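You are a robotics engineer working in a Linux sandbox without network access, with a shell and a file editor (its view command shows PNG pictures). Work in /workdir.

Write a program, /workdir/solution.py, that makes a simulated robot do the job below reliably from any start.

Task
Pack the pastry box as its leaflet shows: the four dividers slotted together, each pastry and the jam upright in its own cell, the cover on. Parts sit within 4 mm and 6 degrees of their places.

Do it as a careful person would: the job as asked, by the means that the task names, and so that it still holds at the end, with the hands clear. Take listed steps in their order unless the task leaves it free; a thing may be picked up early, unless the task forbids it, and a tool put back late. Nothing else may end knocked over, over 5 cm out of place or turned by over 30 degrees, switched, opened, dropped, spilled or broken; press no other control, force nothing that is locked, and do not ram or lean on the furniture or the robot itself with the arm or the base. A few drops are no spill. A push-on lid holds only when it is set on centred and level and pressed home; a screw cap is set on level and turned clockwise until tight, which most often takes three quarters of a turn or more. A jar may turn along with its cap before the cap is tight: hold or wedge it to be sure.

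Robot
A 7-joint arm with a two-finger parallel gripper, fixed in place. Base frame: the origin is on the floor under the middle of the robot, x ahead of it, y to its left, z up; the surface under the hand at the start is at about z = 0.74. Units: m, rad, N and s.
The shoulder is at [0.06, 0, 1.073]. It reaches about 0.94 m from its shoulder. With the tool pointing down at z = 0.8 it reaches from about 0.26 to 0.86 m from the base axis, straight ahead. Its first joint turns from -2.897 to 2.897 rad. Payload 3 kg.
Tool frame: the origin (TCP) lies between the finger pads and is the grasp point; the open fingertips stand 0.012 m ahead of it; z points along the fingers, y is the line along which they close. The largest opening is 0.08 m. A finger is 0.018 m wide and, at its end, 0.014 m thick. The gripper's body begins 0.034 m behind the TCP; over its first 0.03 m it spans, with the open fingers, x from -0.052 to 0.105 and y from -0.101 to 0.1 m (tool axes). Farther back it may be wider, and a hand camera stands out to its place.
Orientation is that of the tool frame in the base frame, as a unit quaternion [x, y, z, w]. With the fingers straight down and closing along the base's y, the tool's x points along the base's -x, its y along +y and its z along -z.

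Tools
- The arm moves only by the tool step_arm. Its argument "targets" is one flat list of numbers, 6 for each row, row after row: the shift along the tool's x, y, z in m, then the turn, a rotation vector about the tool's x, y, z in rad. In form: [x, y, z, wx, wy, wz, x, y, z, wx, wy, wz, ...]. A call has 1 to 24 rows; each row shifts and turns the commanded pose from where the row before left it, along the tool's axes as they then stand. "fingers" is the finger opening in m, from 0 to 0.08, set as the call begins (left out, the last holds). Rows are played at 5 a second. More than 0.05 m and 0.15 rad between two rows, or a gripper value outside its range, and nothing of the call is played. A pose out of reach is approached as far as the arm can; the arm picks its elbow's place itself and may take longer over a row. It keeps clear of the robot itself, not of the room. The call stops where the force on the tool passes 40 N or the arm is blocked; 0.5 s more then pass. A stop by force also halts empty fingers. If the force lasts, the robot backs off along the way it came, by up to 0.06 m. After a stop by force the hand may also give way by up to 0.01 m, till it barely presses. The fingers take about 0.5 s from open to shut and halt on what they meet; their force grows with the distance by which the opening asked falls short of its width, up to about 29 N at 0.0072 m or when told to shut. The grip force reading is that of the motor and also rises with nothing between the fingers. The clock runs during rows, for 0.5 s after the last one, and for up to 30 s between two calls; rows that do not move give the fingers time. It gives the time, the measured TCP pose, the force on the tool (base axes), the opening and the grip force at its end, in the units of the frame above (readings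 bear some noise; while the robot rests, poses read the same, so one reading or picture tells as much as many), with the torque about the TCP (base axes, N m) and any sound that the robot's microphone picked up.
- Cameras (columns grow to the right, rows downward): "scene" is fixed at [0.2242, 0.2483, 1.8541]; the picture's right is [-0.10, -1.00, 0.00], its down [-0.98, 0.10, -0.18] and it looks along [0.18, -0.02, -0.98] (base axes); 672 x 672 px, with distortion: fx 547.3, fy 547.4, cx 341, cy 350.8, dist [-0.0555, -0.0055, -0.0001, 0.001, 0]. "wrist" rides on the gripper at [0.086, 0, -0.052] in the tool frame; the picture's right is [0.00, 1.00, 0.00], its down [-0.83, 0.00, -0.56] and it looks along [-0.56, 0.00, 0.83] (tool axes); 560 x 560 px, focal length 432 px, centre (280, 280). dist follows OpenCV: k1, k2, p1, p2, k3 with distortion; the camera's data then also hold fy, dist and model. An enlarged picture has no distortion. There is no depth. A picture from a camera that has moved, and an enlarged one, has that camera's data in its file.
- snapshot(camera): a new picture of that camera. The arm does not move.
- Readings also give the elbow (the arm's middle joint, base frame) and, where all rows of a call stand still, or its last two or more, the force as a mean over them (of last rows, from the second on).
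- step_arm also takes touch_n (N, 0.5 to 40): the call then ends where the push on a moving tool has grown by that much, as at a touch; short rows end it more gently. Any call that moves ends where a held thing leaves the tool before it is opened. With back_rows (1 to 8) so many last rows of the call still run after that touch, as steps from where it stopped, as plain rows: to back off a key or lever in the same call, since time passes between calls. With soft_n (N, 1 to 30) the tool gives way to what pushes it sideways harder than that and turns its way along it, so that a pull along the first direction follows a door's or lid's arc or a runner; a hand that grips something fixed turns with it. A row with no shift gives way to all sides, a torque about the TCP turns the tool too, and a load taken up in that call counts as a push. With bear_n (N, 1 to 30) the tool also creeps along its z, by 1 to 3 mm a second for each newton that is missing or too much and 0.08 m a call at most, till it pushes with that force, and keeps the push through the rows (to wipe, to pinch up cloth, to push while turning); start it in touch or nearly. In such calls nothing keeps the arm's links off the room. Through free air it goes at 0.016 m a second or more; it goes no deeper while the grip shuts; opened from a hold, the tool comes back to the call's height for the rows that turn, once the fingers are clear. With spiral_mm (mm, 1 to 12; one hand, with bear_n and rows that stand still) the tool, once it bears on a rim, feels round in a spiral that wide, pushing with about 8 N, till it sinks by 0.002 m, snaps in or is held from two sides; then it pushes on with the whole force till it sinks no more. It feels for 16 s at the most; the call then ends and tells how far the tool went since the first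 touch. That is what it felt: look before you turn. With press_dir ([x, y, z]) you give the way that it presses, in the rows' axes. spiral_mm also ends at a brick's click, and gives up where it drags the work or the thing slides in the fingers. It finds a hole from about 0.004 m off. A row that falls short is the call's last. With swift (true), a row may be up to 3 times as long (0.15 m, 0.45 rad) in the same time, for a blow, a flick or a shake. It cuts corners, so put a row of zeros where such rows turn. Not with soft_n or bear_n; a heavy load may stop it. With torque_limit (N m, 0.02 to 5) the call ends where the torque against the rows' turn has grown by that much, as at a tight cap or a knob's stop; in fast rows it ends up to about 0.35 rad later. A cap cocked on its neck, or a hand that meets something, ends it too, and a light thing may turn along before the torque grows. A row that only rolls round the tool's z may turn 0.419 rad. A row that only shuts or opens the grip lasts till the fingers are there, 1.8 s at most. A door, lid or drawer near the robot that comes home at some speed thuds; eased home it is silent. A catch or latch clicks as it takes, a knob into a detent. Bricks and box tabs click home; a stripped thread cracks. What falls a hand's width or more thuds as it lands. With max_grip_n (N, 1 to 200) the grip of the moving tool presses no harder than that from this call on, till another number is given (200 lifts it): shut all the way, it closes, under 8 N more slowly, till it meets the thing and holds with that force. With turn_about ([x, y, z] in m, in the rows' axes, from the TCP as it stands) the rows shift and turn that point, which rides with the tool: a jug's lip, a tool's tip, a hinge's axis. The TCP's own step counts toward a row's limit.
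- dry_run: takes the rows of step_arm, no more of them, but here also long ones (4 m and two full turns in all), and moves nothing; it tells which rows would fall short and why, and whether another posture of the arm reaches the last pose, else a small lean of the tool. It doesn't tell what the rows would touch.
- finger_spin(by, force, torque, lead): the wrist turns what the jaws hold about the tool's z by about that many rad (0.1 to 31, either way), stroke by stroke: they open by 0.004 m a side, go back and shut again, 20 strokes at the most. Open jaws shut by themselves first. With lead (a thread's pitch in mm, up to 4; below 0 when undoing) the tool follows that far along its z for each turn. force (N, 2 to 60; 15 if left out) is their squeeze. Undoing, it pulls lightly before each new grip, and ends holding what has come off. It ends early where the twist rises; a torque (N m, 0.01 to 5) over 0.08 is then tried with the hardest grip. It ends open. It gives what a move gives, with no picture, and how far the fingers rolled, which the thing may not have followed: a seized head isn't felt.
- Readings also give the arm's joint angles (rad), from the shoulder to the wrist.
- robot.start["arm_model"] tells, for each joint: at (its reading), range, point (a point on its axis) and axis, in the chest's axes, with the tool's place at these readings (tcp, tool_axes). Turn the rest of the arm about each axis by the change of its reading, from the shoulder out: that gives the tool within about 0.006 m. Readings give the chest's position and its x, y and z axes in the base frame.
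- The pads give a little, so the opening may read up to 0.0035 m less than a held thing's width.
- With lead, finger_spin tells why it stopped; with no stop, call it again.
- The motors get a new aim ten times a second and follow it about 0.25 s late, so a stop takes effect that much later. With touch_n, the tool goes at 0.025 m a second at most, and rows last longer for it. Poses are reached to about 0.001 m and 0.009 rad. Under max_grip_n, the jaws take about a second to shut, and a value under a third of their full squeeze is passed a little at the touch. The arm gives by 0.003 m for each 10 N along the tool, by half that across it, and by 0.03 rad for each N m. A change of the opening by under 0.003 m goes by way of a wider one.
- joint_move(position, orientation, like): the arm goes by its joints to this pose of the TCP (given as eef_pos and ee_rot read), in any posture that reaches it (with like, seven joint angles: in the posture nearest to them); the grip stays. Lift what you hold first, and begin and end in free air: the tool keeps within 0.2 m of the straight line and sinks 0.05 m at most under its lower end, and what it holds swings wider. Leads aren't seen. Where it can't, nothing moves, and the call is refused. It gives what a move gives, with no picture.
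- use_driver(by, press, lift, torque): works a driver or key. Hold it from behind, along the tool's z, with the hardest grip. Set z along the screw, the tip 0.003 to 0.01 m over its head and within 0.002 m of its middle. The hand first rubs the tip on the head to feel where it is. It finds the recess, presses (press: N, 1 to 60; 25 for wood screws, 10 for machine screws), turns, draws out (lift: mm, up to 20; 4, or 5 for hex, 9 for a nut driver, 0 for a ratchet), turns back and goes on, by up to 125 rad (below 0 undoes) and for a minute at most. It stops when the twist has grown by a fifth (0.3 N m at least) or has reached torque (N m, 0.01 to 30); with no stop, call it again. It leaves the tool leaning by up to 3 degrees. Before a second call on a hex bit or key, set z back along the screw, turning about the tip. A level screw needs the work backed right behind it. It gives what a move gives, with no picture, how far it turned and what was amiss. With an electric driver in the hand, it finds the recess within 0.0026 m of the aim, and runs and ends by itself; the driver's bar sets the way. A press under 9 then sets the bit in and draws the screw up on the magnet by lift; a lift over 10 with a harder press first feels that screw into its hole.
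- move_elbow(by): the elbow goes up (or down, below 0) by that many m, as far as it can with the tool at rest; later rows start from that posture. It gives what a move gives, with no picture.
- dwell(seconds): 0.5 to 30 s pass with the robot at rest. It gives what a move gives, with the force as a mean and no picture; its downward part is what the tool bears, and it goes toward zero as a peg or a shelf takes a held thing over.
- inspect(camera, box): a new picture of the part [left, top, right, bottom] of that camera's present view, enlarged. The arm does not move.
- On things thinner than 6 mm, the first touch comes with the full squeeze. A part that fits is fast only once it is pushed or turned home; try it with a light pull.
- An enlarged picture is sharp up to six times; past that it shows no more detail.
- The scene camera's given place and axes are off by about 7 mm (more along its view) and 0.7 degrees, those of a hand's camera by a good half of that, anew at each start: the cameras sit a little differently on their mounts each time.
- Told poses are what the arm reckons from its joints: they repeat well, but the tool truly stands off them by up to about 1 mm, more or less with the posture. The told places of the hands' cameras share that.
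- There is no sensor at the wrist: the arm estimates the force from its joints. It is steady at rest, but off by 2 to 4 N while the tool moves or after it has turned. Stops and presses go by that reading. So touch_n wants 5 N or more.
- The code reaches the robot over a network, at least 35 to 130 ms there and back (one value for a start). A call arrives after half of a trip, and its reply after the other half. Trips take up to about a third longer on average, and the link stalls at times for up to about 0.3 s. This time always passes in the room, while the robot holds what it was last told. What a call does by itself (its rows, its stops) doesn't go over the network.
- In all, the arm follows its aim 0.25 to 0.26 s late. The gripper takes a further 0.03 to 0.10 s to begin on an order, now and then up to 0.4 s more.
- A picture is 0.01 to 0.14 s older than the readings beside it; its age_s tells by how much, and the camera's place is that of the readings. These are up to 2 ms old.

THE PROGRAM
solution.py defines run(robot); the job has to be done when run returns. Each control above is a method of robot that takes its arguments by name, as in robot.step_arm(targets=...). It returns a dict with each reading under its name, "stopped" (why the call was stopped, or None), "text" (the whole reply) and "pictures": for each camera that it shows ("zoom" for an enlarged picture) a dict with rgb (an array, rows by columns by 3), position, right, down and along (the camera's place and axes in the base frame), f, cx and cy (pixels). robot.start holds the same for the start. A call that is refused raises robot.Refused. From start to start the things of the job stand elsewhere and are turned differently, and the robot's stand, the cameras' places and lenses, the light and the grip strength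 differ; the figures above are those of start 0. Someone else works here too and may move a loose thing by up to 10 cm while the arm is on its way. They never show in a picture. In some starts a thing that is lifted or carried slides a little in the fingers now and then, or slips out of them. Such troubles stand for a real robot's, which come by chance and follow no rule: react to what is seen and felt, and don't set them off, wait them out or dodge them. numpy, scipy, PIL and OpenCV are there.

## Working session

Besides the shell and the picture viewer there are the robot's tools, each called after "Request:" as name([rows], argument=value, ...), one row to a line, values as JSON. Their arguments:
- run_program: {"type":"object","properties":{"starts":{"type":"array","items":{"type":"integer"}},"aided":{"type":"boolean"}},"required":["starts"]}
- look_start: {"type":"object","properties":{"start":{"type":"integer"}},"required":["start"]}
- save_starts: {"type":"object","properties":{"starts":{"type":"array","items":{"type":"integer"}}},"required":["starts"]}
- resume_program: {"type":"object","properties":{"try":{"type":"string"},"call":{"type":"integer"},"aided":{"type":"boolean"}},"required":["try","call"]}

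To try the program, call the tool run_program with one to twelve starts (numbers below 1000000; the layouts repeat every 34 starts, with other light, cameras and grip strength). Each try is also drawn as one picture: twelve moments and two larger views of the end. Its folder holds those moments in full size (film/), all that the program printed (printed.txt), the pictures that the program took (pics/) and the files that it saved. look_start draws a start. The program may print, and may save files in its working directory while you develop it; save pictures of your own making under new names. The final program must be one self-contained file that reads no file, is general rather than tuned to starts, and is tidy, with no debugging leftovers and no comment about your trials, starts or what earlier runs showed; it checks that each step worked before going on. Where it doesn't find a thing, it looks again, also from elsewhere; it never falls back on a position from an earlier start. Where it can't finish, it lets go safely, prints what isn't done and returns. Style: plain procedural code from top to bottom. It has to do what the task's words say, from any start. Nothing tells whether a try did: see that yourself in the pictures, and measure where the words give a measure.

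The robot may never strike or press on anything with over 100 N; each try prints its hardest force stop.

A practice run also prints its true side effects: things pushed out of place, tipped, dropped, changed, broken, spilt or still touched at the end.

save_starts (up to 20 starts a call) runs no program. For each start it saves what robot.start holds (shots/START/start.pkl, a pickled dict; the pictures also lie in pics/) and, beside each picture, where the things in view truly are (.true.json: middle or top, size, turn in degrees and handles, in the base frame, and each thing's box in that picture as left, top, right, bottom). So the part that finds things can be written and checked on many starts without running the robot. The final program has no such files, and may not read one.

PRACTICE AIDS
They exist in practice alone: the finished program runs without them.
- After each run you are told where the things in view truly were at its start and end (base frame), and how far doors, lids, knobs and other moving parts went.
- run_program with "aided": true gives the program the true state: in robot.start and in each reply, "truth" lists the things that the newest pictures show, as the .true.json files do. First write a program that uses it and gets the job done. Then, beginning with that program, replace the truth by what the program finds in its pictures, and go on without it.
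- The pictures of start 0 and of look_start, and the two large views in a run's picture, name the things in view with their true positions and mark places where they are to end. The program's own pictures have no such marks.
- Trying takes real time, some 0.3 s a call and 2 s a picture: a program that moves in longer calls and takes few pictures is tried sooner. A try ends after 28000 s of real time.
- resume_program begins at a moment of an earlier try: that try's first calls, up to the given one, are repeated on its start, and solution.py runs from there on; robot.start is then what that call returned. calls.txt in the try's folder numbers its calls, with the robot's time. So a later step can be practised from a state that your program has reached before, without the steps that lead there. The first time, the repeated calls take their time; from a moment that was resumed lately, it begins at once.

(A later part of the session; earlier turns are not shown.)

```bash
cd /workdir; ls; ls src dev; wc -l src/*.py dev/*.py
```

```text
dev
pics
runs
shots
solution.py
src
start0
view
dev:
cal1.py
e2.py
e3.py
e4.py
e5.py
e6.py
explib.py
lab.py
mont.py
t1.py
t10.py
t11.py
t12.py
t13.py
t2.py
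t3.py
t4.py
t5.py
t6.py
t7.py
t8.py
t9.py
tomo.py
truth.py
vis0.py

src:
p1_geometry.py
p2_models.py
p3_vision.py
p4_search.py
p5_room.py
p6_plans.py
   83 src/p1_geometry.py
  264 src/p2_models.py
  258 src/p3_vision.py
  205 src/p4_search.py
   66 src/p5_room.py
  119 src/p6_plans.py
   60 dev/cal1.py
   31 dev/e2.py
   52 dev/e3.py
   44 dev/e4.py
   36 dev/e5.py
   33 dev/e6.py
   57 dev/explib.py
   54 dev/lab.py
   13 dev/mont.py
    6 dev/t1.py
   23 dev/t10.py
   14 dev/t11.py
   25 dev/t12.py
   13 dev/t13.py
   13 dev/t2.py
   12 dev/t3.py
   32 dev/t4.py
    7 dev/t5.py
   15 dev/t6.py
   23 dev/t7.py
   10 dev/t8.py
   16 dev/t9.py
   40 dev/tomo.py
    7 dev/truth.py
   22 dev/vis0.py
 1653 total
```

```bash
cd /workdir; cat src/p1_geometry.py src/p2_models.py
```

```text
"""Packs the pastry box: long dividers, short dividers, three rows of pastries, cover.

Everything is found with the hand camera, by fitting models of the things to the edges in its
pictures. Lengths are in metres, but the models' tables are written in millimetres.
"""
import functools
import itertools
from types import SimpleNamespace

import cv2
import numpy as np
from scipy import ndimage
from scipy.spatial.transform import Rotation

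MM = 0.001
X, Y, Z = np.eye(3)
CORNERS = np.array(list(itertools.product((-1, 1), repeat=3)))


# ---------------------------------------------------------------- geometry

def turn(vector):
    return Rotation.from_rotvec(vector).as_matrix()


def turn_of(axes):
    return Rotation.from_matrix(axes).as_rotvec()


def pose(place=(0, 0, 0), axes=np.eye(3)):
    matrix = np.eye(4)
    matrix[:3, :3], matrix[:3, 3] = axes, place
    return matrix


def inverse(frame):
    return pose(-frame[:3, :3].T @ frame[:3, 3], frame[:3, :3].T)


def apply(frame, points):
    return np.asarray(points) @ frame[:3, :3].T + frame[:3, 3]


def shifted(frame, shift):
    return pose(frame[:3, 3] + shift, frame[:3, :3])


def unit(vectors):
    return vectors / np.maximum(np.linalg.norm(vectors, axis=-1, keepdims=True), 1e-12)


def wrap(angle, period=2 * np.pi):
    return (angle + period / 2) % period - period / 2


def bearing(vector):
    return np.arctan2(vector[1], vector[0])


def level(angle):
    return np.array([np.cos(angle), np.sin(angle), 0.0])


def apart(a, b):
    """Distance and angle between two poses."""
    return np.linalg.norm(a[:3, 3] - b[:3, 3]), np.linalg.norm(turn_of(a[:3, :3].T @ b[:3, :3]))


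def spread(a, b):
    """Distance between two poses as seen from above."""
    return np.linalg.norm(a[:2, 3] - b[:2, 3])


def swing(a, b):
    """The shortest turn that takes direction a to direction b."""
    axis = np.cross(a, b)
    return turn(unit(axis) * np.arctan2(np.linalg.norm(axis), a @ b))


def corners(frame, blocks):
    return apply(frame, (blocks[:, None, :3] + CORNERS * blocks[:, None, 3:]).reshape(-1, 3))


# ---------------------------------------------------------------- models of the things

# How brightness, redness and yellowness change across an edge, from the thing outward:
# three weights for the signed changes, three for changes either way.
GREEN, BRIGHT, DARK, BAKED, PLAIN = range(5)
CONTRASTS = np.array([[0.2, 1.0, 0.0, 0.0, 0.0, 0.0],
                      [-1.0, 0.0, 0.0, 0.0, 0.0, 0.0],
                      [1.0, 0.0, 0.0, 0.0, 0.0, 0.0],
                      [0.0, -1.0, -0.15, 0.3, 0.0, 0.0],
                      [0.0, 0.0, 0.0, 0.8, 0.8, 0.1]], np.float32)
IS_GREEN, IS_BROWN, IS_PALE = range(3)

FLOOR = 3 * MM
RIM = 25 * MM
CELL = np.array([63, 53, 0]) * MM
DIVIDERS = ("long divider", "short divider")
PASTRIES = ("croissant", "swirl", "chocolate roll", "brioche", "jam")
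ROWS = (("croissant", "swirl", "chocolate roll"),
        ("brioche", "jam", "brioche"),
        ("chocolate roll", "swirl", "croissant"))
COUNTS = {"leaflet": 1, "box": 1, "cover": 1, "pan": 1, "rack": 1, "long divider": 2, "short divider": 2,
          "croissant": 2, "swirl": 2, "chocolate roll": 2, "brioche": 2, "jam": 1}

# Spots of the print that are lighter than the spots half a turn from them.
PRINTS = {"box": [(x, 0, 3) for x in (-64.5, -54, -38, -10.5, 59.5, 70)] + [(17, 51, 3), (17, -53, 3)],
          "cover": [(x, -59, 49.3) for x in range(-30, 31, 2)] + [(x, -34, 49.3) for x in range(-64, 65, 4)]}

# A pastry's top: its height, and the ranges of how deep its dark lines are and of how red it is.
TOPS = {"croissant": (27, (0.08, 0.45), (0.28, 0.75)), "chocolate roll": (29, (0.2, 3), (0.28, 0.75)),
        "swirl": (29, (0.22, 3), (0.14, 0.47)), "brioche": (28, (0.04, 0.35), (0.42, 0.85)),
        "jam": (42, (0.001, 0.05), (0.05, 0.42))}


def edge(a, b, out, contrast, step=7):
    """Rows of (point, tangent, outward direction, contrast) along a straight edge."""
    a, b = np.array(a, float), np.array(b, float)
    count = max(1, round(np.linalg.norm(b - a) / step))
    return [np.r_[(a + (b - a) * (i + 0.5) / count) * MM, unit(b - a), out, contrast]
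            for i in range(count)]


def outline(x, y, z, contrast, corner=0, side=1, step=7):
    """The four edges of a level rectangle with these half sizes."""
    rows = []
    for s in (-1, 1):
        rows += edge((s * x, corner - y, z), (s * x, y - corner, z), side * s * X, contrast, step)
        rows += edge((corner - x, s * y, z), (x - corner, s * y, z), side * s * Y, contrast, step)
    return rows


def curve(points, contrast, side=1):
    """Edge rows along a chain of points; outward is to its right, seen from above."""
    points = np.array(points, float)
    return [edge(a, b, side * unit(np.cross(b - a, Z)), contrast, 1e3)[0]
            for a, b in zip(points, points[1:])]


def ring(radius, z, count=32):
    return [radius * level(a) + z * Z for a in np.linspace(0, 2 * np.pi, count + 1)]


def slice_across(x, middle, width, height):
    """A cross section of a rolled pastry: round above, flattened below."""
    angles = np.linspace(0, 2 * np.pi, 24, endpoint=False)
    rise = np.where(np.sin(angles) > 0, 0.62, 0.48) * np.sin(angles)
    return np.c_[np.full(24, x), middle + width * np.cos(angles), height * np.maximum(0.38 + rise, 0)]


def patch(xs, ys, z, colour, weight):
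    """Rows of (point, colour, weight) over an area that has this colour, or lacks it."""
    return [(x * MM, y * MM, z * MM, colour, weight / (len(xs) * len(ys))) for x in xs for y in ys]


def baked(x, y, z):
    """A brown top of these half sizes, with nothing brown close around it."""
    inside = [(k * x * np.cos(a) * MM, k * y * np.sin(a) * MM, z * MM, IS_BROWN, 0.6 / 16)
              for k in (0.3, 0.7) for a in np.arange(8) * np.pi / 4]
    return inside + [((x + 14) * np.cos(a) * MM, (y + 14) * np.sin(a) * MM, z * MM, IS_BROWN, -0.4 / 12)
                     for a in np.arange(12) * np.pi / 6]


def model(blocks, edges=(), patches=(), lumps=(), rests=(np.eye(4),), period=np.pi, slack=0.4):
    """Blocks (middle, half size) fill a thing's room; lumps are convex pieces of its outline."""
    blocks = np.array(blocks, float) * MM
    return SimpleNamespace(blocks=blocks, edges=np.array(edges).reshape(-1, 10),
                           patches=np.array(patches).reshape(-1, 5),
                           lumps=[(np.vstack(points) * MM, contrast) for points, contrast in lumps],
                           rests=rests, period=period, slack=slack * MM,
                           size=np.max(np.abs(blocks[:, :2]) + blocks[:, 3:5]))


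def box_model():
    edges = outline(96, 81, 24.5, BRIGHT, 3) + outline(93, 78, 24.5, BRIGHT, 3, -1)
    edges += outline(102, 87, 1.8, GREEN, 3)
    blocks = [(0, 0, 1, 102, 87, 1)]
    for s in (-1, 1):
        blocks += [(s * 94.5, 0, 12.2, 1.5, 81, 12.2), (0, s * 79.5, 12.2, 96, 1.5, 12.2)]
        for e in (-1, 1):
            edges += edge((s * 31.5 + e * 0.8, -76, 3), (s * 31.5 + e * 0.8, 76, 3), e * X, DARK)
            edges += edge((-90, s * 26.5 + e * 0.8, 3), (90, s * 26.5 + e * 0.8, 3), e * Y, DARK)
    patches = patch((-63, 0, 63), (-67, -39, -13, 13, 39, 67), 3, IS_PALE, 0.3)
    return model(blocks, edges, patches)


def cover_model():
    edges = outline(100, 85, 49.3, GREEN, 3) + outline(100, 85, 0, GREEN, 3, step=14)
    edges += outline(90, 75, 49.3, BRIGHT, 10) + outline(88, 73, 49.3, BRIGHT, 10, -1)
    for x, y in itertools.product((-100, 100), (-85, 85)):
        edges += edge((x, y, 3), (x, y, 46), (x / 100, y / 85, 0), GREEN)
    patches = patch((-75, -50, 50, 75), (-62, -15, 15, 62), 49.3, IS_GREEN, 0.6)
    return model([(0, 0, 24.6, 100, 85, 24.6), (0, 0, 63.6, 40, 2.5, 14.4)], edges, patches)


def pan_model():
    edges = outline(121.7, 134.7, 23.3, PLAIN, 25) + outline(117.5, 130.5, 24, BRIGHT, 25, -1)
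    edges += outline(107.5, 120.5, 1.5, PLAIN, 20, step=14)
    blocks = []
    for s in (-1, 1):
        for x, z, wide, high in ((119.7, 22, 2.2, 1.5), (116.2, 16, 2.2, 5), (111.8, 6.5, 2.5, 5)):
            blocks += [(s * x, 0, z, wide, x + 1, high), (0, s * (x + 13), z, x - 12, wide, high)]
        blocks += [(s * 111.5, e * 124.5, 17, 5.5, 5.5, 7) for e in (-1, 1)]
    return model(blocks, edges, slack=0.8)


def rack_model():
    edges, blocks = [], [(0, 0, 1, 68, 62, 1)]
    for s in (-1, 1):
        edges += edge((-55, s * 62, 1.5), (55, s * 62, 1.5), s * Y, BAKED)
        for low, high in ((-62, -47), (-43, -17), (-13, 13), (17, 43), (47, 62)):
            blocks.append((s * 62, (low + high) / 2, 4, 6, (high - low) / 2, 4))
            edges += edge((s * 68, low, 8), (s * 68, high, 8), s * X, PLAIN, 5)
            edges += edge((s * 56, low, 8), (s * 56, high, 8), -s * X, PLAIN, 5)
            edges += edge((s * 56, low, 8), (s * 68, low, 8), -Y, PLAIN)
            edges += edge((s * 56, high, 8), (s * 68, high, 8), Y, PLAIN)
    patches = patch((-62, -20, 20, 62), (-56, -30, 0, 30, 56), 4, IS_BROWN, 0.7)
    patches += patch((-40, 0, 40), (-70, 70), 4, IS_BROWN, -0.2)
    patches += patch((-77, 77), (-30, 0, 30), 4, IS_BROWN, -0.2)
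    return model(blocks, edges, patches, slack=0.6)


def leaflet_model():
    """The board's own frame: the middle of its foot, with y running up its face."""
    edges = edge((-205, 0, 0), (205, 0, 0), -Y, BRIGHT)
    for s in (-1, 1):
        edges += edge((s * 210, 5, 0), (s * 210, 290, 0), s * X, BRIGHT)
    patches = patch((-190, -160, -20, 20, 170, 190), (15, 30), 0, IS_PALE, 0.3)
    patches += patch((-115, -100, -85, 80, 100, 120), (35, 50), 0, IS_GREEN, 0.6)
    patches += patch((-180, -20, 20, 180), (35, 50), 0, IS_GREEN, -0.6)
    return model([(0, 155, -12, 210, 155, 12)], edges, patches,
                 rests=[pose(axes=turn(np.radians(60) * X))], period=2 * np.pi, slack=0.8)


def divider_model(half, slot, slotted):
    """Its frame is at its middle, upright as in the box; slotted is +1 for slots that open upward."""
    edges = []
    for s, e in itertools.product((-1, 1), (-1, 1)):
        spans = [(3 - half, half - 3)]
        if e == slotted:
            spans = [(3 - half, -slot - 4), (4 - slot, slot - 4), (slot + 4, half - 3)]
        for low, high in spans:
            edges += edge((low, s * 1.5, e * 10), (high, s * 1.5, e * 10), s * Y + e * Z, PLAIN)
        edges += edge((e * half, s * 1.5, -6), (e * half, s * 1.5, 9), e * X + s * Y, PLAIN, 3)
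        for side in (-1, 1):
            x = e * slot + side * 2
            edges += edge((x, s * 1.5, slotted), (x, s * 1.5, slotted * 7), s * Y - side * X, PLAIN, 3)
    for e in (-1, 1):
        edges += 3 * edge((e * half, -1.5, 10), (e * half, 1.5, 10), e * X + Z, PLAIN)
        if slotted > 0:
            for side in (-1, 1):
                x = e * slot + side * 4.5
                edges += 2 * edge((x, -1.5, 10), (x, 1.5, 10), Z - side * X, PLAIN)
    patches = patch(np.linspace(12 - half, half - 12, 14), [0], 9, IS_BROWN, 0.5)
    patches += patch((3 - half, 7 - half, half - 7, half - 3), [0], 9, IS_BROWN, 0.4)
    patches += patch((-half - 9, -half - 4, half + 4, half + 9), [0], 9, IS_BROWN, -0.35)
    rests = [pose(10 * MM * Z), pose(1.5 * MM * Z, turn(np.pi / 2 * X)), pose(10 * MM * Z, turn(np.pi * X))]
    return model([(0, 0, 0, half, 1.5, 10)], edges, patches, rests=rests)


def resting(lumps, *turns):
    """The poses in which these lumps lie on a level surface after each of the turns."""
    points = np.vstack([np.vstack(points) for points, _ in lumps]) * MM
    middle = np.array([0, 0, points[:, 2].max() / 2])
    rests = []
    for vector in [np.zeros(3), *turns]:
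        axes = turn(vector)
        rests.append(pose(np.r_[-(axes @ middle)[:2], -(points @ axes[2]).min()], axes))
    return rests


def croissant_model():
    bands = ((0, 6.5, 0, 18.7), (6.5, 11.5, 0.5, 15.4), (11.5, 16, 1.4, 12.3),
             (16, 20, 3.1, 9.3), (20, 24, 5, 6.2), (24, 27.3, 7, 3.3))
    lumps, edges = [], []
    for (near, far, middle, width), s in itertools.product(bands, (-1, 1)):
        lumps.append(([slice_across(s * x, middle, width, 1.71 * width) for x in (near, far)], BAKED))
        if 0 < near < 20:
            edges += curve(slice_across(s * near, middle, width + 0.6, 1.71 * width + 0.6)[1:12], PLAIN)
    blocks = [(0, 0, 12, 7, 17, 12), (0, 0, 15, 7, 10, 15), (0, 1, 9, 16, 11, 9), (0, 5, 4, 25, 5, 4)]
    return model(blocks, edges, baked(23, 17, 18), lumps, rests=resting(lumps, np.pi * Y, -1.9 * X, 1.9 * X),
                 period=2 * np.pi, slack=0.9)


def roll_model():
    sections = ((0, 1), (10, 0.99), (17, 0.94), (21, 0.85), (23.7, 0.62))
    lumps = [([slice_across(s * x, 0, 18.8 * k, 31 * k) + 13 * (1 - k) * Z
               for x, k in sections for s in (-1, 1)], BAKED)]
    edges = []
    for x, side in itertools.product((-11.7, 0, 11.7), (-1, 1)):
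        stripe = slice_across(x + side * 1.0, 0, 19.1, 31.3)[3:10]
        edges += 2 * curve(stripe + 0.1 * stripe[:, 1:2] * X, DARK, -side)
    blocks = [(0, 0, 11, 22, 16.5, 11), (0, 0, 14.5, 20, 9, 14.5)]
    return model(blocks, edges, baked(24, 19, 18), lumps, rests=resting(lumps, np.pi * X, np.pi / 2 * Y, np.pi / 2 * X),
                 slack=0.9)


def round_blocks(radius, low, high):
    return [(0, 0, (low + high) / 2, radius * a, radius * b, (high - low) / 2)
            for a, b in ((0.9, 0.44), (0.71, 0.71), (0.44, 0.9))]


def swirl_model():
    lumps = [([ring(r, z) for r, z in ((19, 0), (20.7, 5), (21, 15), (20.3, 26.5), (18, 29))], BAKED)]
    return model(round_blocks(21, 0, 28), curve(ring(19.5, 28.5, 24), PLAIN), baked(21, 21, 18), lumps,
                 rests=resting(lumps, np.pi * X, np.pi / 2 * Y),
                 period=0, slack=0.9)


def brioche_model():
    body = ((16.5, 0), (20.2, 13), (19.6, 17), (17, 21.5), (12.5, 25), (7, 27))
    knob = [ring(9.1 * np.cos(a), 30.8 + 8.2 * np.sin(a), 20) for a in np.linspace(-0.8, 1.4, 7)]
    lumps = [([ring(r, z) for r, z in body], BAKED), (knob, BAKED)]
    edges = curve(ring(19.8, 14.5, 24), BAKED)
    return model(round_blocks(20, 0, 17) + round_blocks(9, 17, 37), edges, baked(20, 20, 18), lumps,
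                 rests=resting(lumps, 2.2 * Y), period=0, slack=0.9)


def jam_model():
    lumps = [([ring(19, 0), ring(20, 2), ring(20, 30)], PLAIN),
             ([ring(19.5, 33), ring(19.5, 41), ring(18.6, 42)], PLAIN)]
    edges = curve(ring(19, 41.9, 24), PLAIN) + curve(ring(19.6, 33, 24), PLAIN)
    return model(round_blocks(20, 0, 41.5), edges, lumps=lumps,
                 rests=resting(lumps, np.pi * X, np.pi / 2 * Y), period=0, slack=0.7)


MODELS = {"box": box_model(), "cover": cover_model(), "pan": pan_model(), "rack": rack_model(),
          "leaflet": leaflet_model(),
          "long divider": divider_model(92, 31.5, 1), "short divider": divider_model(77, 26.5, -1),
          "croissant": croissant_model(), "chocolate roll": roll_model(), "swirl": swirl_model(),
          "brioche": brioche_model(), "jam": jam_model()}


def new_thing(kind, where):
    return SimpleNamespace(kind=kind, pose=where, match=0.0, seen=0.0, packed=False, spoilt=[])


def finger_blocks(gap):
    blocks = []
    for s in (-1, 1):
        blocks += [(0, s * (gap / 2 + 7 * MM), 1.5 * MM, 9 * MM, 7 * MM, 10.5 * MM),
                   (0, s * (gap / 2 + 12 * MM), -13 * MM, 10 * MM, 8 * MM, 5 * MM),
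                   (0, s * (gap / 2 + 17 * MM), -29 * MM, 10.5 * MM, 9.5 * MM, 11 * MM)]
    return np.array(blocks)
```

```bash
cd /workdir; cat src/p3_vision.py
```

```text
# ---------------------------------------------------------------- fitting models to pictures

MOUNT = pose((0.0864, 0, -0.0519), turn(-0.597 * Y) @ turn(np.pi / 2 * Z))
SLIDING = np.eye(6)[[0, 1, 5]]
FREE = np.eye(6)


def new_view(picture, tcp, gap):
    """A hand-camera picture with the tool pose at which it was taken."""
    told = Rotation.from_matrix(np.array([picture[k] for k in ("right", "down", "along")]).T).as_matrix()
    light = cv2.GaussianBlur(picture["rgb"].astype(np.float32), (0, 0), 0.6) + 8
    red, green, blue = np.log(light).transpose(2, 0, 1)
    maps = np.dstack([(red + green) / 2, red - green, green - blue])
    return SimpleNamespace(tool=pose(tcp, told @ MOUNT[:3, :3].T), gap=gap, f=picture["f"],
                           centre=np.array([picture["cx"], picture["cy"]]) - 0.5,
                           maps=maps, usual=np.median(maps[:400:4, ::4], axis=(0, 1)))


def eye(job, view):
    return view.tool @ job.mount


def project(job, view, points):
    local = apply(inverse(eye(job, view)), points)
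    return view.f * local[..., :2] / np.maximum(local[..., 2:], 1e-4) + view.centre


def sample(view, pixels):
    pixels = np.clip(pixels, -1, 2000).astype(np.float32)
    return cv2.remap(view.maps, pixels[..., 0], pixels[..., 1], cv2.INTER_LINEAR,
                     borderMode=cv2.BORDER_REPLICATE)


def behind(frame, blocks, points, camera):
    """Which points have one of these blocks between them and the camera."""
    start = apply(inverse(frame), points)[:, None] - blocks[:, :3]
    ray = (apply(inverse(frame), camera) - blocks[:, :3]) - start
    ray[np.abs(ray) < 1e-9] = 1e-9
    a, b = (-blocks[:, 3:] - start) / ray, (blocks[:, 3:] - start) / ray
    return (np.maximum(np.minimum(a, b).max(2), 0) < np.minimum(np.maximum(a, b).min(2), 1)).any(1)


def grown(blocks, by):
    return blocks + np.r_[0, 0, 0, by, by, by]


def in_sight(job, view, points, thing=None):
    """Which points are in the picture and not hidden by the fingers or by other known things."""
    camera = eye(job, view)[:3, 3]
    pixels = project(job, view, points)
    clear = ((pixels > 4) & (pixels < np.array(view.maps.shape[1::-1]) - 5)).all(1)
    if clear.any():
        clear &= ~behind(view.tool, grown(finger_blocks(view.gap), job.doubt), points, camera)
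        for other in job.things:
            if other is not thing and (np.linalg.norm(points[:, :2] - other.pose[:2, 3], axis=1).min()
                                       < 1.5 * MODELS[other.kind].size + 0.08):
                clear &= ~behind(other.pose, grown(MODELS[other.kind].blocks, -0.2 * MM), points, camera)
    return clear


def near_picture(job, view, thing):
    local = apply(inverse(eye(job, view)), thing.pose[:3, 3])
    return np.abs(local[:2]).max() < local[2] * view.centre[0] / view.f + 1.8 * MODELS[thing.kind].size


def contours(job, thing, view):
    """The outlines of the thing's lumps in a view, as pixel polygons with their points in space."""
    found = []
    for points, contrast in MODELS[thing.kind].lumps:
        points = apply(thing.pose, points)
        pixels = project(job, view, points).astype(np.float32)
        order = cv2.convexHull(pixels, returnPoints=False)[:, 0]
        found.append((pixels[order], points[order], contrast))
    return found


def visible_edges(job, thing, view):
    """Edge rows of the thing, in the base frame, that the thing itself does not hide."""
    shape, camera = MODELS[thing.kind], eye(job, view)[:3, 3]
    rows = shape.edges.copy()
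    rows[:, :3] = apply(thing.pose, rows[:, :3])
    rows[:, 3:9] = (rows[:, 3:9].reshape(-1, 3) @ thing.pose[:3, :3].T).reshape(-1, 6)
    rows = [rows[~behind(thing.pose, grown(shape.blocks, -0.3 * MM), rows[:, :3], camera)]]
    lumps = contours(job, thing, view)
    for polygon, points, contrast in lumps:
        loop = np.vstack([points, points[:1]])
        run = np.r_[0, np.cumsum(np.linalg.norm(np.cross(np.diff(loop, axis=0), unit(points - camera)), axis=1))]
        at = np.arange(0, run[-1], 2 * MM)
        spots, ahead, back = (np.c_[tuple(np.interp((at + d) % run[-1], run, loop[:, k]) for k in range(3))]
                              for d in (0, 0.5 * MM, -0.5 * MM))
        tangent = unit(ahead - back)
        out = unit(np.cross(tangent, spots - camera))
        out *= np.sign(np.sum(out * (spots - points.mean(0)), axis=1, keepdims=True))
        beside = project(job, view, spots + 0.7 * MM * out)
        free = [not any(other is not polygon and cv2.pointPolygonTest(other, tuple(p), False) > 0
                        for other, _, _ in lumps) for p in beside]
        rows.append(np.c_[spots, tangent, out, np.full(len(at), contrast)][free])
    return np.vstack(rows)


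def probe(job, thing, views, reach):
    """Looks across every visible edge of the thing for how strong an edge lies at each offset."""
    offsets = np.linspace(-reach, reach, 41)
    parts, share = [], 0
    for view in views:
        if not near_picture(job, view, thing):
            continue
        rows = visible_edges(job, thing, view)
        rays = rows[:, :3] - eye(job, view)[:3, 3]
        across = np.cross(rows[:, 3:6], unit(rays))
        keep = in_sight(job, view, rows[:, :3], thing) & (np.linalg.norm(across, axis=1) > 0.25)
        if not keep.any():
            continue
        share = max(share, keep.mean())
        rows, across = rows[keep], unit(across[keep])
        across *= np.where(np.sum(across * rows[:, 6:9], axis=1, keepdims=True) < 0, -1, 1)
        grain = np.linalg.norm(rays[keep], axis=1) / view.f
        here = project(job, view, rows[:, :3])
        normal = (project(job, view, rows[:, :3] + MM * across) - here) / MM
        along = (project(job, view, rows[:, :3] + MM * rows[:, 3:6]) - here) * 0.7
        half = np.maximum(grain, max(reach / 16, MODELS[thing.kind].slack / 2))[:, None]
        change = 0
        for side, slide in itertools.product((-1, 1), (-1, 0, 1)):
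            pixels = (here + slide * along)[:, None] + (offsets + side * half)[..., None] * normal[:, None]
            change = change + side * sample(view, pixels) / 3
        weights = CONTRASTS[rows[:, 9].astype(int)][:, None]
        strength = np.sum(np.dstack([change, np.abs(change)]) * weights, axis=2)
        parts.append((rows[:, :3], across, np.maximum(strength, 0), grain))
    if not parts:
        return None
    points, across, strength, grain = (np.concatenate(p) for p in zip(*parts))
    return SimpleNamespace(points=points, across=across, strength=strength, offsets=offsets, share=share,
                           noise=np.hypot(0.7 * grain, MODELS[thing.kind].slack))


def peaks(found):
    """Offset and strength of the best edge near each probed point."""
    offsets, strength = found.offsets, found.strength
    best = np.argmax((strength * (1 - 0.6 * (offsets / offsets[-1]) ** 2))[:, 1:-1], axis=1) + 1
    near = np.abs(np.arange(len(offsets)) - best[:, None]) <= 4
    top = strength[np.arange(len(best)), best]
    mass = near * np.maximum(strength - 0.7 * top[:, None], 0) + 1e-9
    return mass @ offsets / mass.sum(1), top


def solve(slopes, offset, strength, noise, stiffness):
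    """Robust least squares for the steps that bring the probed points onto their edges."""
    step = np.zeros(slopes.shape[1])
    for scale in (20, 6, 3, 1.5, 1, 1):
        miss = (offset - slopes @ step) / noise
        weight = strength ** 2 / (strength ** 2 + 0.01) / (1 + (miss / scale) ** 2) ** 2 / noise ** 2
        step = np.linalg.solve(slopes.T @ (slopes * weight[:, None]) + np.diag(stiffness),
                               slopes.T @ (weight * offset))
    return step


def vote(slopes, found):
    """The step, out of a grid of them, that puts the most points on an edge."""
    count, reach = slopes.shape[1], found.offsets[-1]
    ticks = {1: 33, 2: 25, 3: 13, 4: 7}.get(count, 5)
    steps = np.array(list(itertools.product(np.linspace(-1, 1, ticks), repeat=count))) * 0.75 * reach
    worth = ndimage.maximum_filter1d(found.strength / (found.strength + 0.15), 2 * (12 // ticks) + 1, axis=1)
    worth = ndimage.gaussian_filter1d(worth, 1.0, axis=1)
    pick = np.arange(0, len(worth), 1 + len(worth) // 700)
    index = np.clip(np.rint(steps @ slopes[pick].T * (20 / reach) + 20).astype(int), 0, 40)
    return steps[np.argmax(worth[pick, index].mean(1) - 0.01 * np.sum((steps / reach) ** 2, axis=1))]


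def slopes_of(found, origin):
    return np.c_[found.across, np.cross(found.points - origin, found.across)]


def moved(frame, twist, origin):
    axes = turn(twist[3:])
    return pose(origin + twist[:3] + axes @ (frame[:3, 3] - origin), axes @ frame[:3, :3])


def fit(job, thing, views, reach=4 * MM, ways=SLIDING, origin=None):
    """Moves the thing, in the given ways, onto the pictures' edges; notes how well it matches."""
    shape = MODELS[thing.kind]
    if not shape.period and thing.pose[2, 2] ** 2 > 0.99 and ways is SLIDING:
        ways = ways[:2]
    ways = ways * np.repeat([1, 1 / shape.size], 3)
    thing.match = thing.seen = 0.0
    fine = 2
    while fine >= 0:
        least = max(1.5 * MM, 2.5 * shape.slack)
        found = probe(job, thing, views, max(reach, least))
        if found is None or len(found.points) < 10:
            return thing
        centre = thing.pose[:3, 3] if origin is None else origin
        slopes = slopes_of(found, centre) @ ways.T
        if reach > least:
            thing.pose = moved(thing.pose, vote(slopes, found) @ ways, centre)
            reach *= 0.45
        else:
            if fine and len(ways):
                step = solve(slopes, *peaks(found), found.noise, np.full(len(ways), MM ** -2))
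                thing.pose = moved(thing.pose, step @ ways, centre)
            fine -= 1
    offset, strength = peaks(found)
    hits = np.minimum(strength / 0.12, 1) * np.exp(-0.5 * (offset / found.noise) ** 2)
    telling = (found.across @ thing.pose[:3, :3][:, np.abs(thing.pose[2, :3]) < 0.75]) ** 2
    thing.match = np.sqrt(hits.mean() * np.min(hits @ telling / (telling.sum(0) + 1)))
    thing.seen = found.share
    return thing


def likeness(job, thing, views):
    """From 0 to 1, how well the top of a pastry has the dark lines and the redness of its kind."""
    height, lines, redness = TOPS[thing.kind]
    steps = np.arange(-12, 13)
    spots = apply(thing.pose, np.dstack([*np.meshgrid(steps, steps), np.full((25, 25), height)]) * MM)
    views = [view for view in views if in_sight(job, view, spots[::8, ::8].reshape(-1, 3), thing).mean() > 0.9]
    if not views or thing.pose[2, 2] < 0.9:
        return 0.85
    view = max(views, key=lambda view: unit(eye(job, view)[:3, 3] - thing.pose[:3, 3])[2])
    light, red, _ = sample(view, project(job, view, spots)).transpose(2, 0, 1)
    depth = max(np.percentile(ndimage.grey_closing(light, (5, 5)) - light, 90), 0.002)
    red = np.median(red) - job.neutral
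    miss = np.log(depth / np.clip(depth, *lines)) / 1.0, (red - np.clip(red, *redness)) / 0.2
    return np.exp(-np.hypot(*miss))


def read_heading(job, thing, views):
    """Turns the box or the cover half round if its print shows that it faces the other way."""
    spots, lighter = np.array(PRINTS[thing.kind]) * MM, 0
    for view in views:
        pair = apply(thing.pose, np.array([spots, spots * (-1, -1, 1)]))
        light = sample(view, project(job, view, pair))[..., 0]
        lighter += np.sum((light[0] - light[1])[in_sight(job, view, pair[0], thing)
                                                & in_sight(job, view, pair[1], thing)])
    if lighter < 0:
        thing.pose = thing.pose @ pose(axes=turn(np.pi * Z))


def calibrate(job, box, views):
    """Finds how the camera sits on its mount, and the counter's height, from views of the box."""
    twins = [fit(job, new_thing("box", box.pose), [view], 14 * MM) for view in views]
    pairs = [(view, twin.pose) for view, twin in zip(views, twins) if twin.match > 0.2 and twin.seen > 0.35]
    for stage in range(7):
        slopes, parts = [], []
        for view, start in pairs:
            found = probe(job, new_thing("box", start), [view], (3 if stage < 3 else 1.5) * MM)
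            lag = np.sum((apply(box.pose @ inverse(start), found.points) - found.points) * found.across, axis=1)
            camera = eye(job, view)
            own = slopes_of(found, camera[:3, 3]).reshape(-1, 3) @ camera[:3, :3]
            slopes.append(np.c_[slopes_of(found, box.pose[:3, 3])[:, [0, 1, 2, 5]], -own.reshape(-1, 6)])
            offset, strength = peaks(found)
            parts.append((offset - lag, strength, found.noise))
        step = solve(np.vstack(slopes), *(np.concatenate(p) for p in zip(*parts)), np.full(10, 1e4))
        box.pose = moved(box.pose, np.r_[step[:3], 0, 0, step[3]], box.pose[:3, 3])
        job.mount = job.mount @ pose(step[4:7], turn(step[7:]))
        agree = [fit(job, new_thing("box", box.pose), [view], 0, FREE[:0]).match for view, _ in pairs]
        pairs = [(view, box.pose) for (view, _), match in zip(pairs, agree)
                 if stage != 3 or match > 0.7 * np.median(agree)]
    job.table = box.pose[2, 3]
    return sum(match > 0.55 for match in agree)
```

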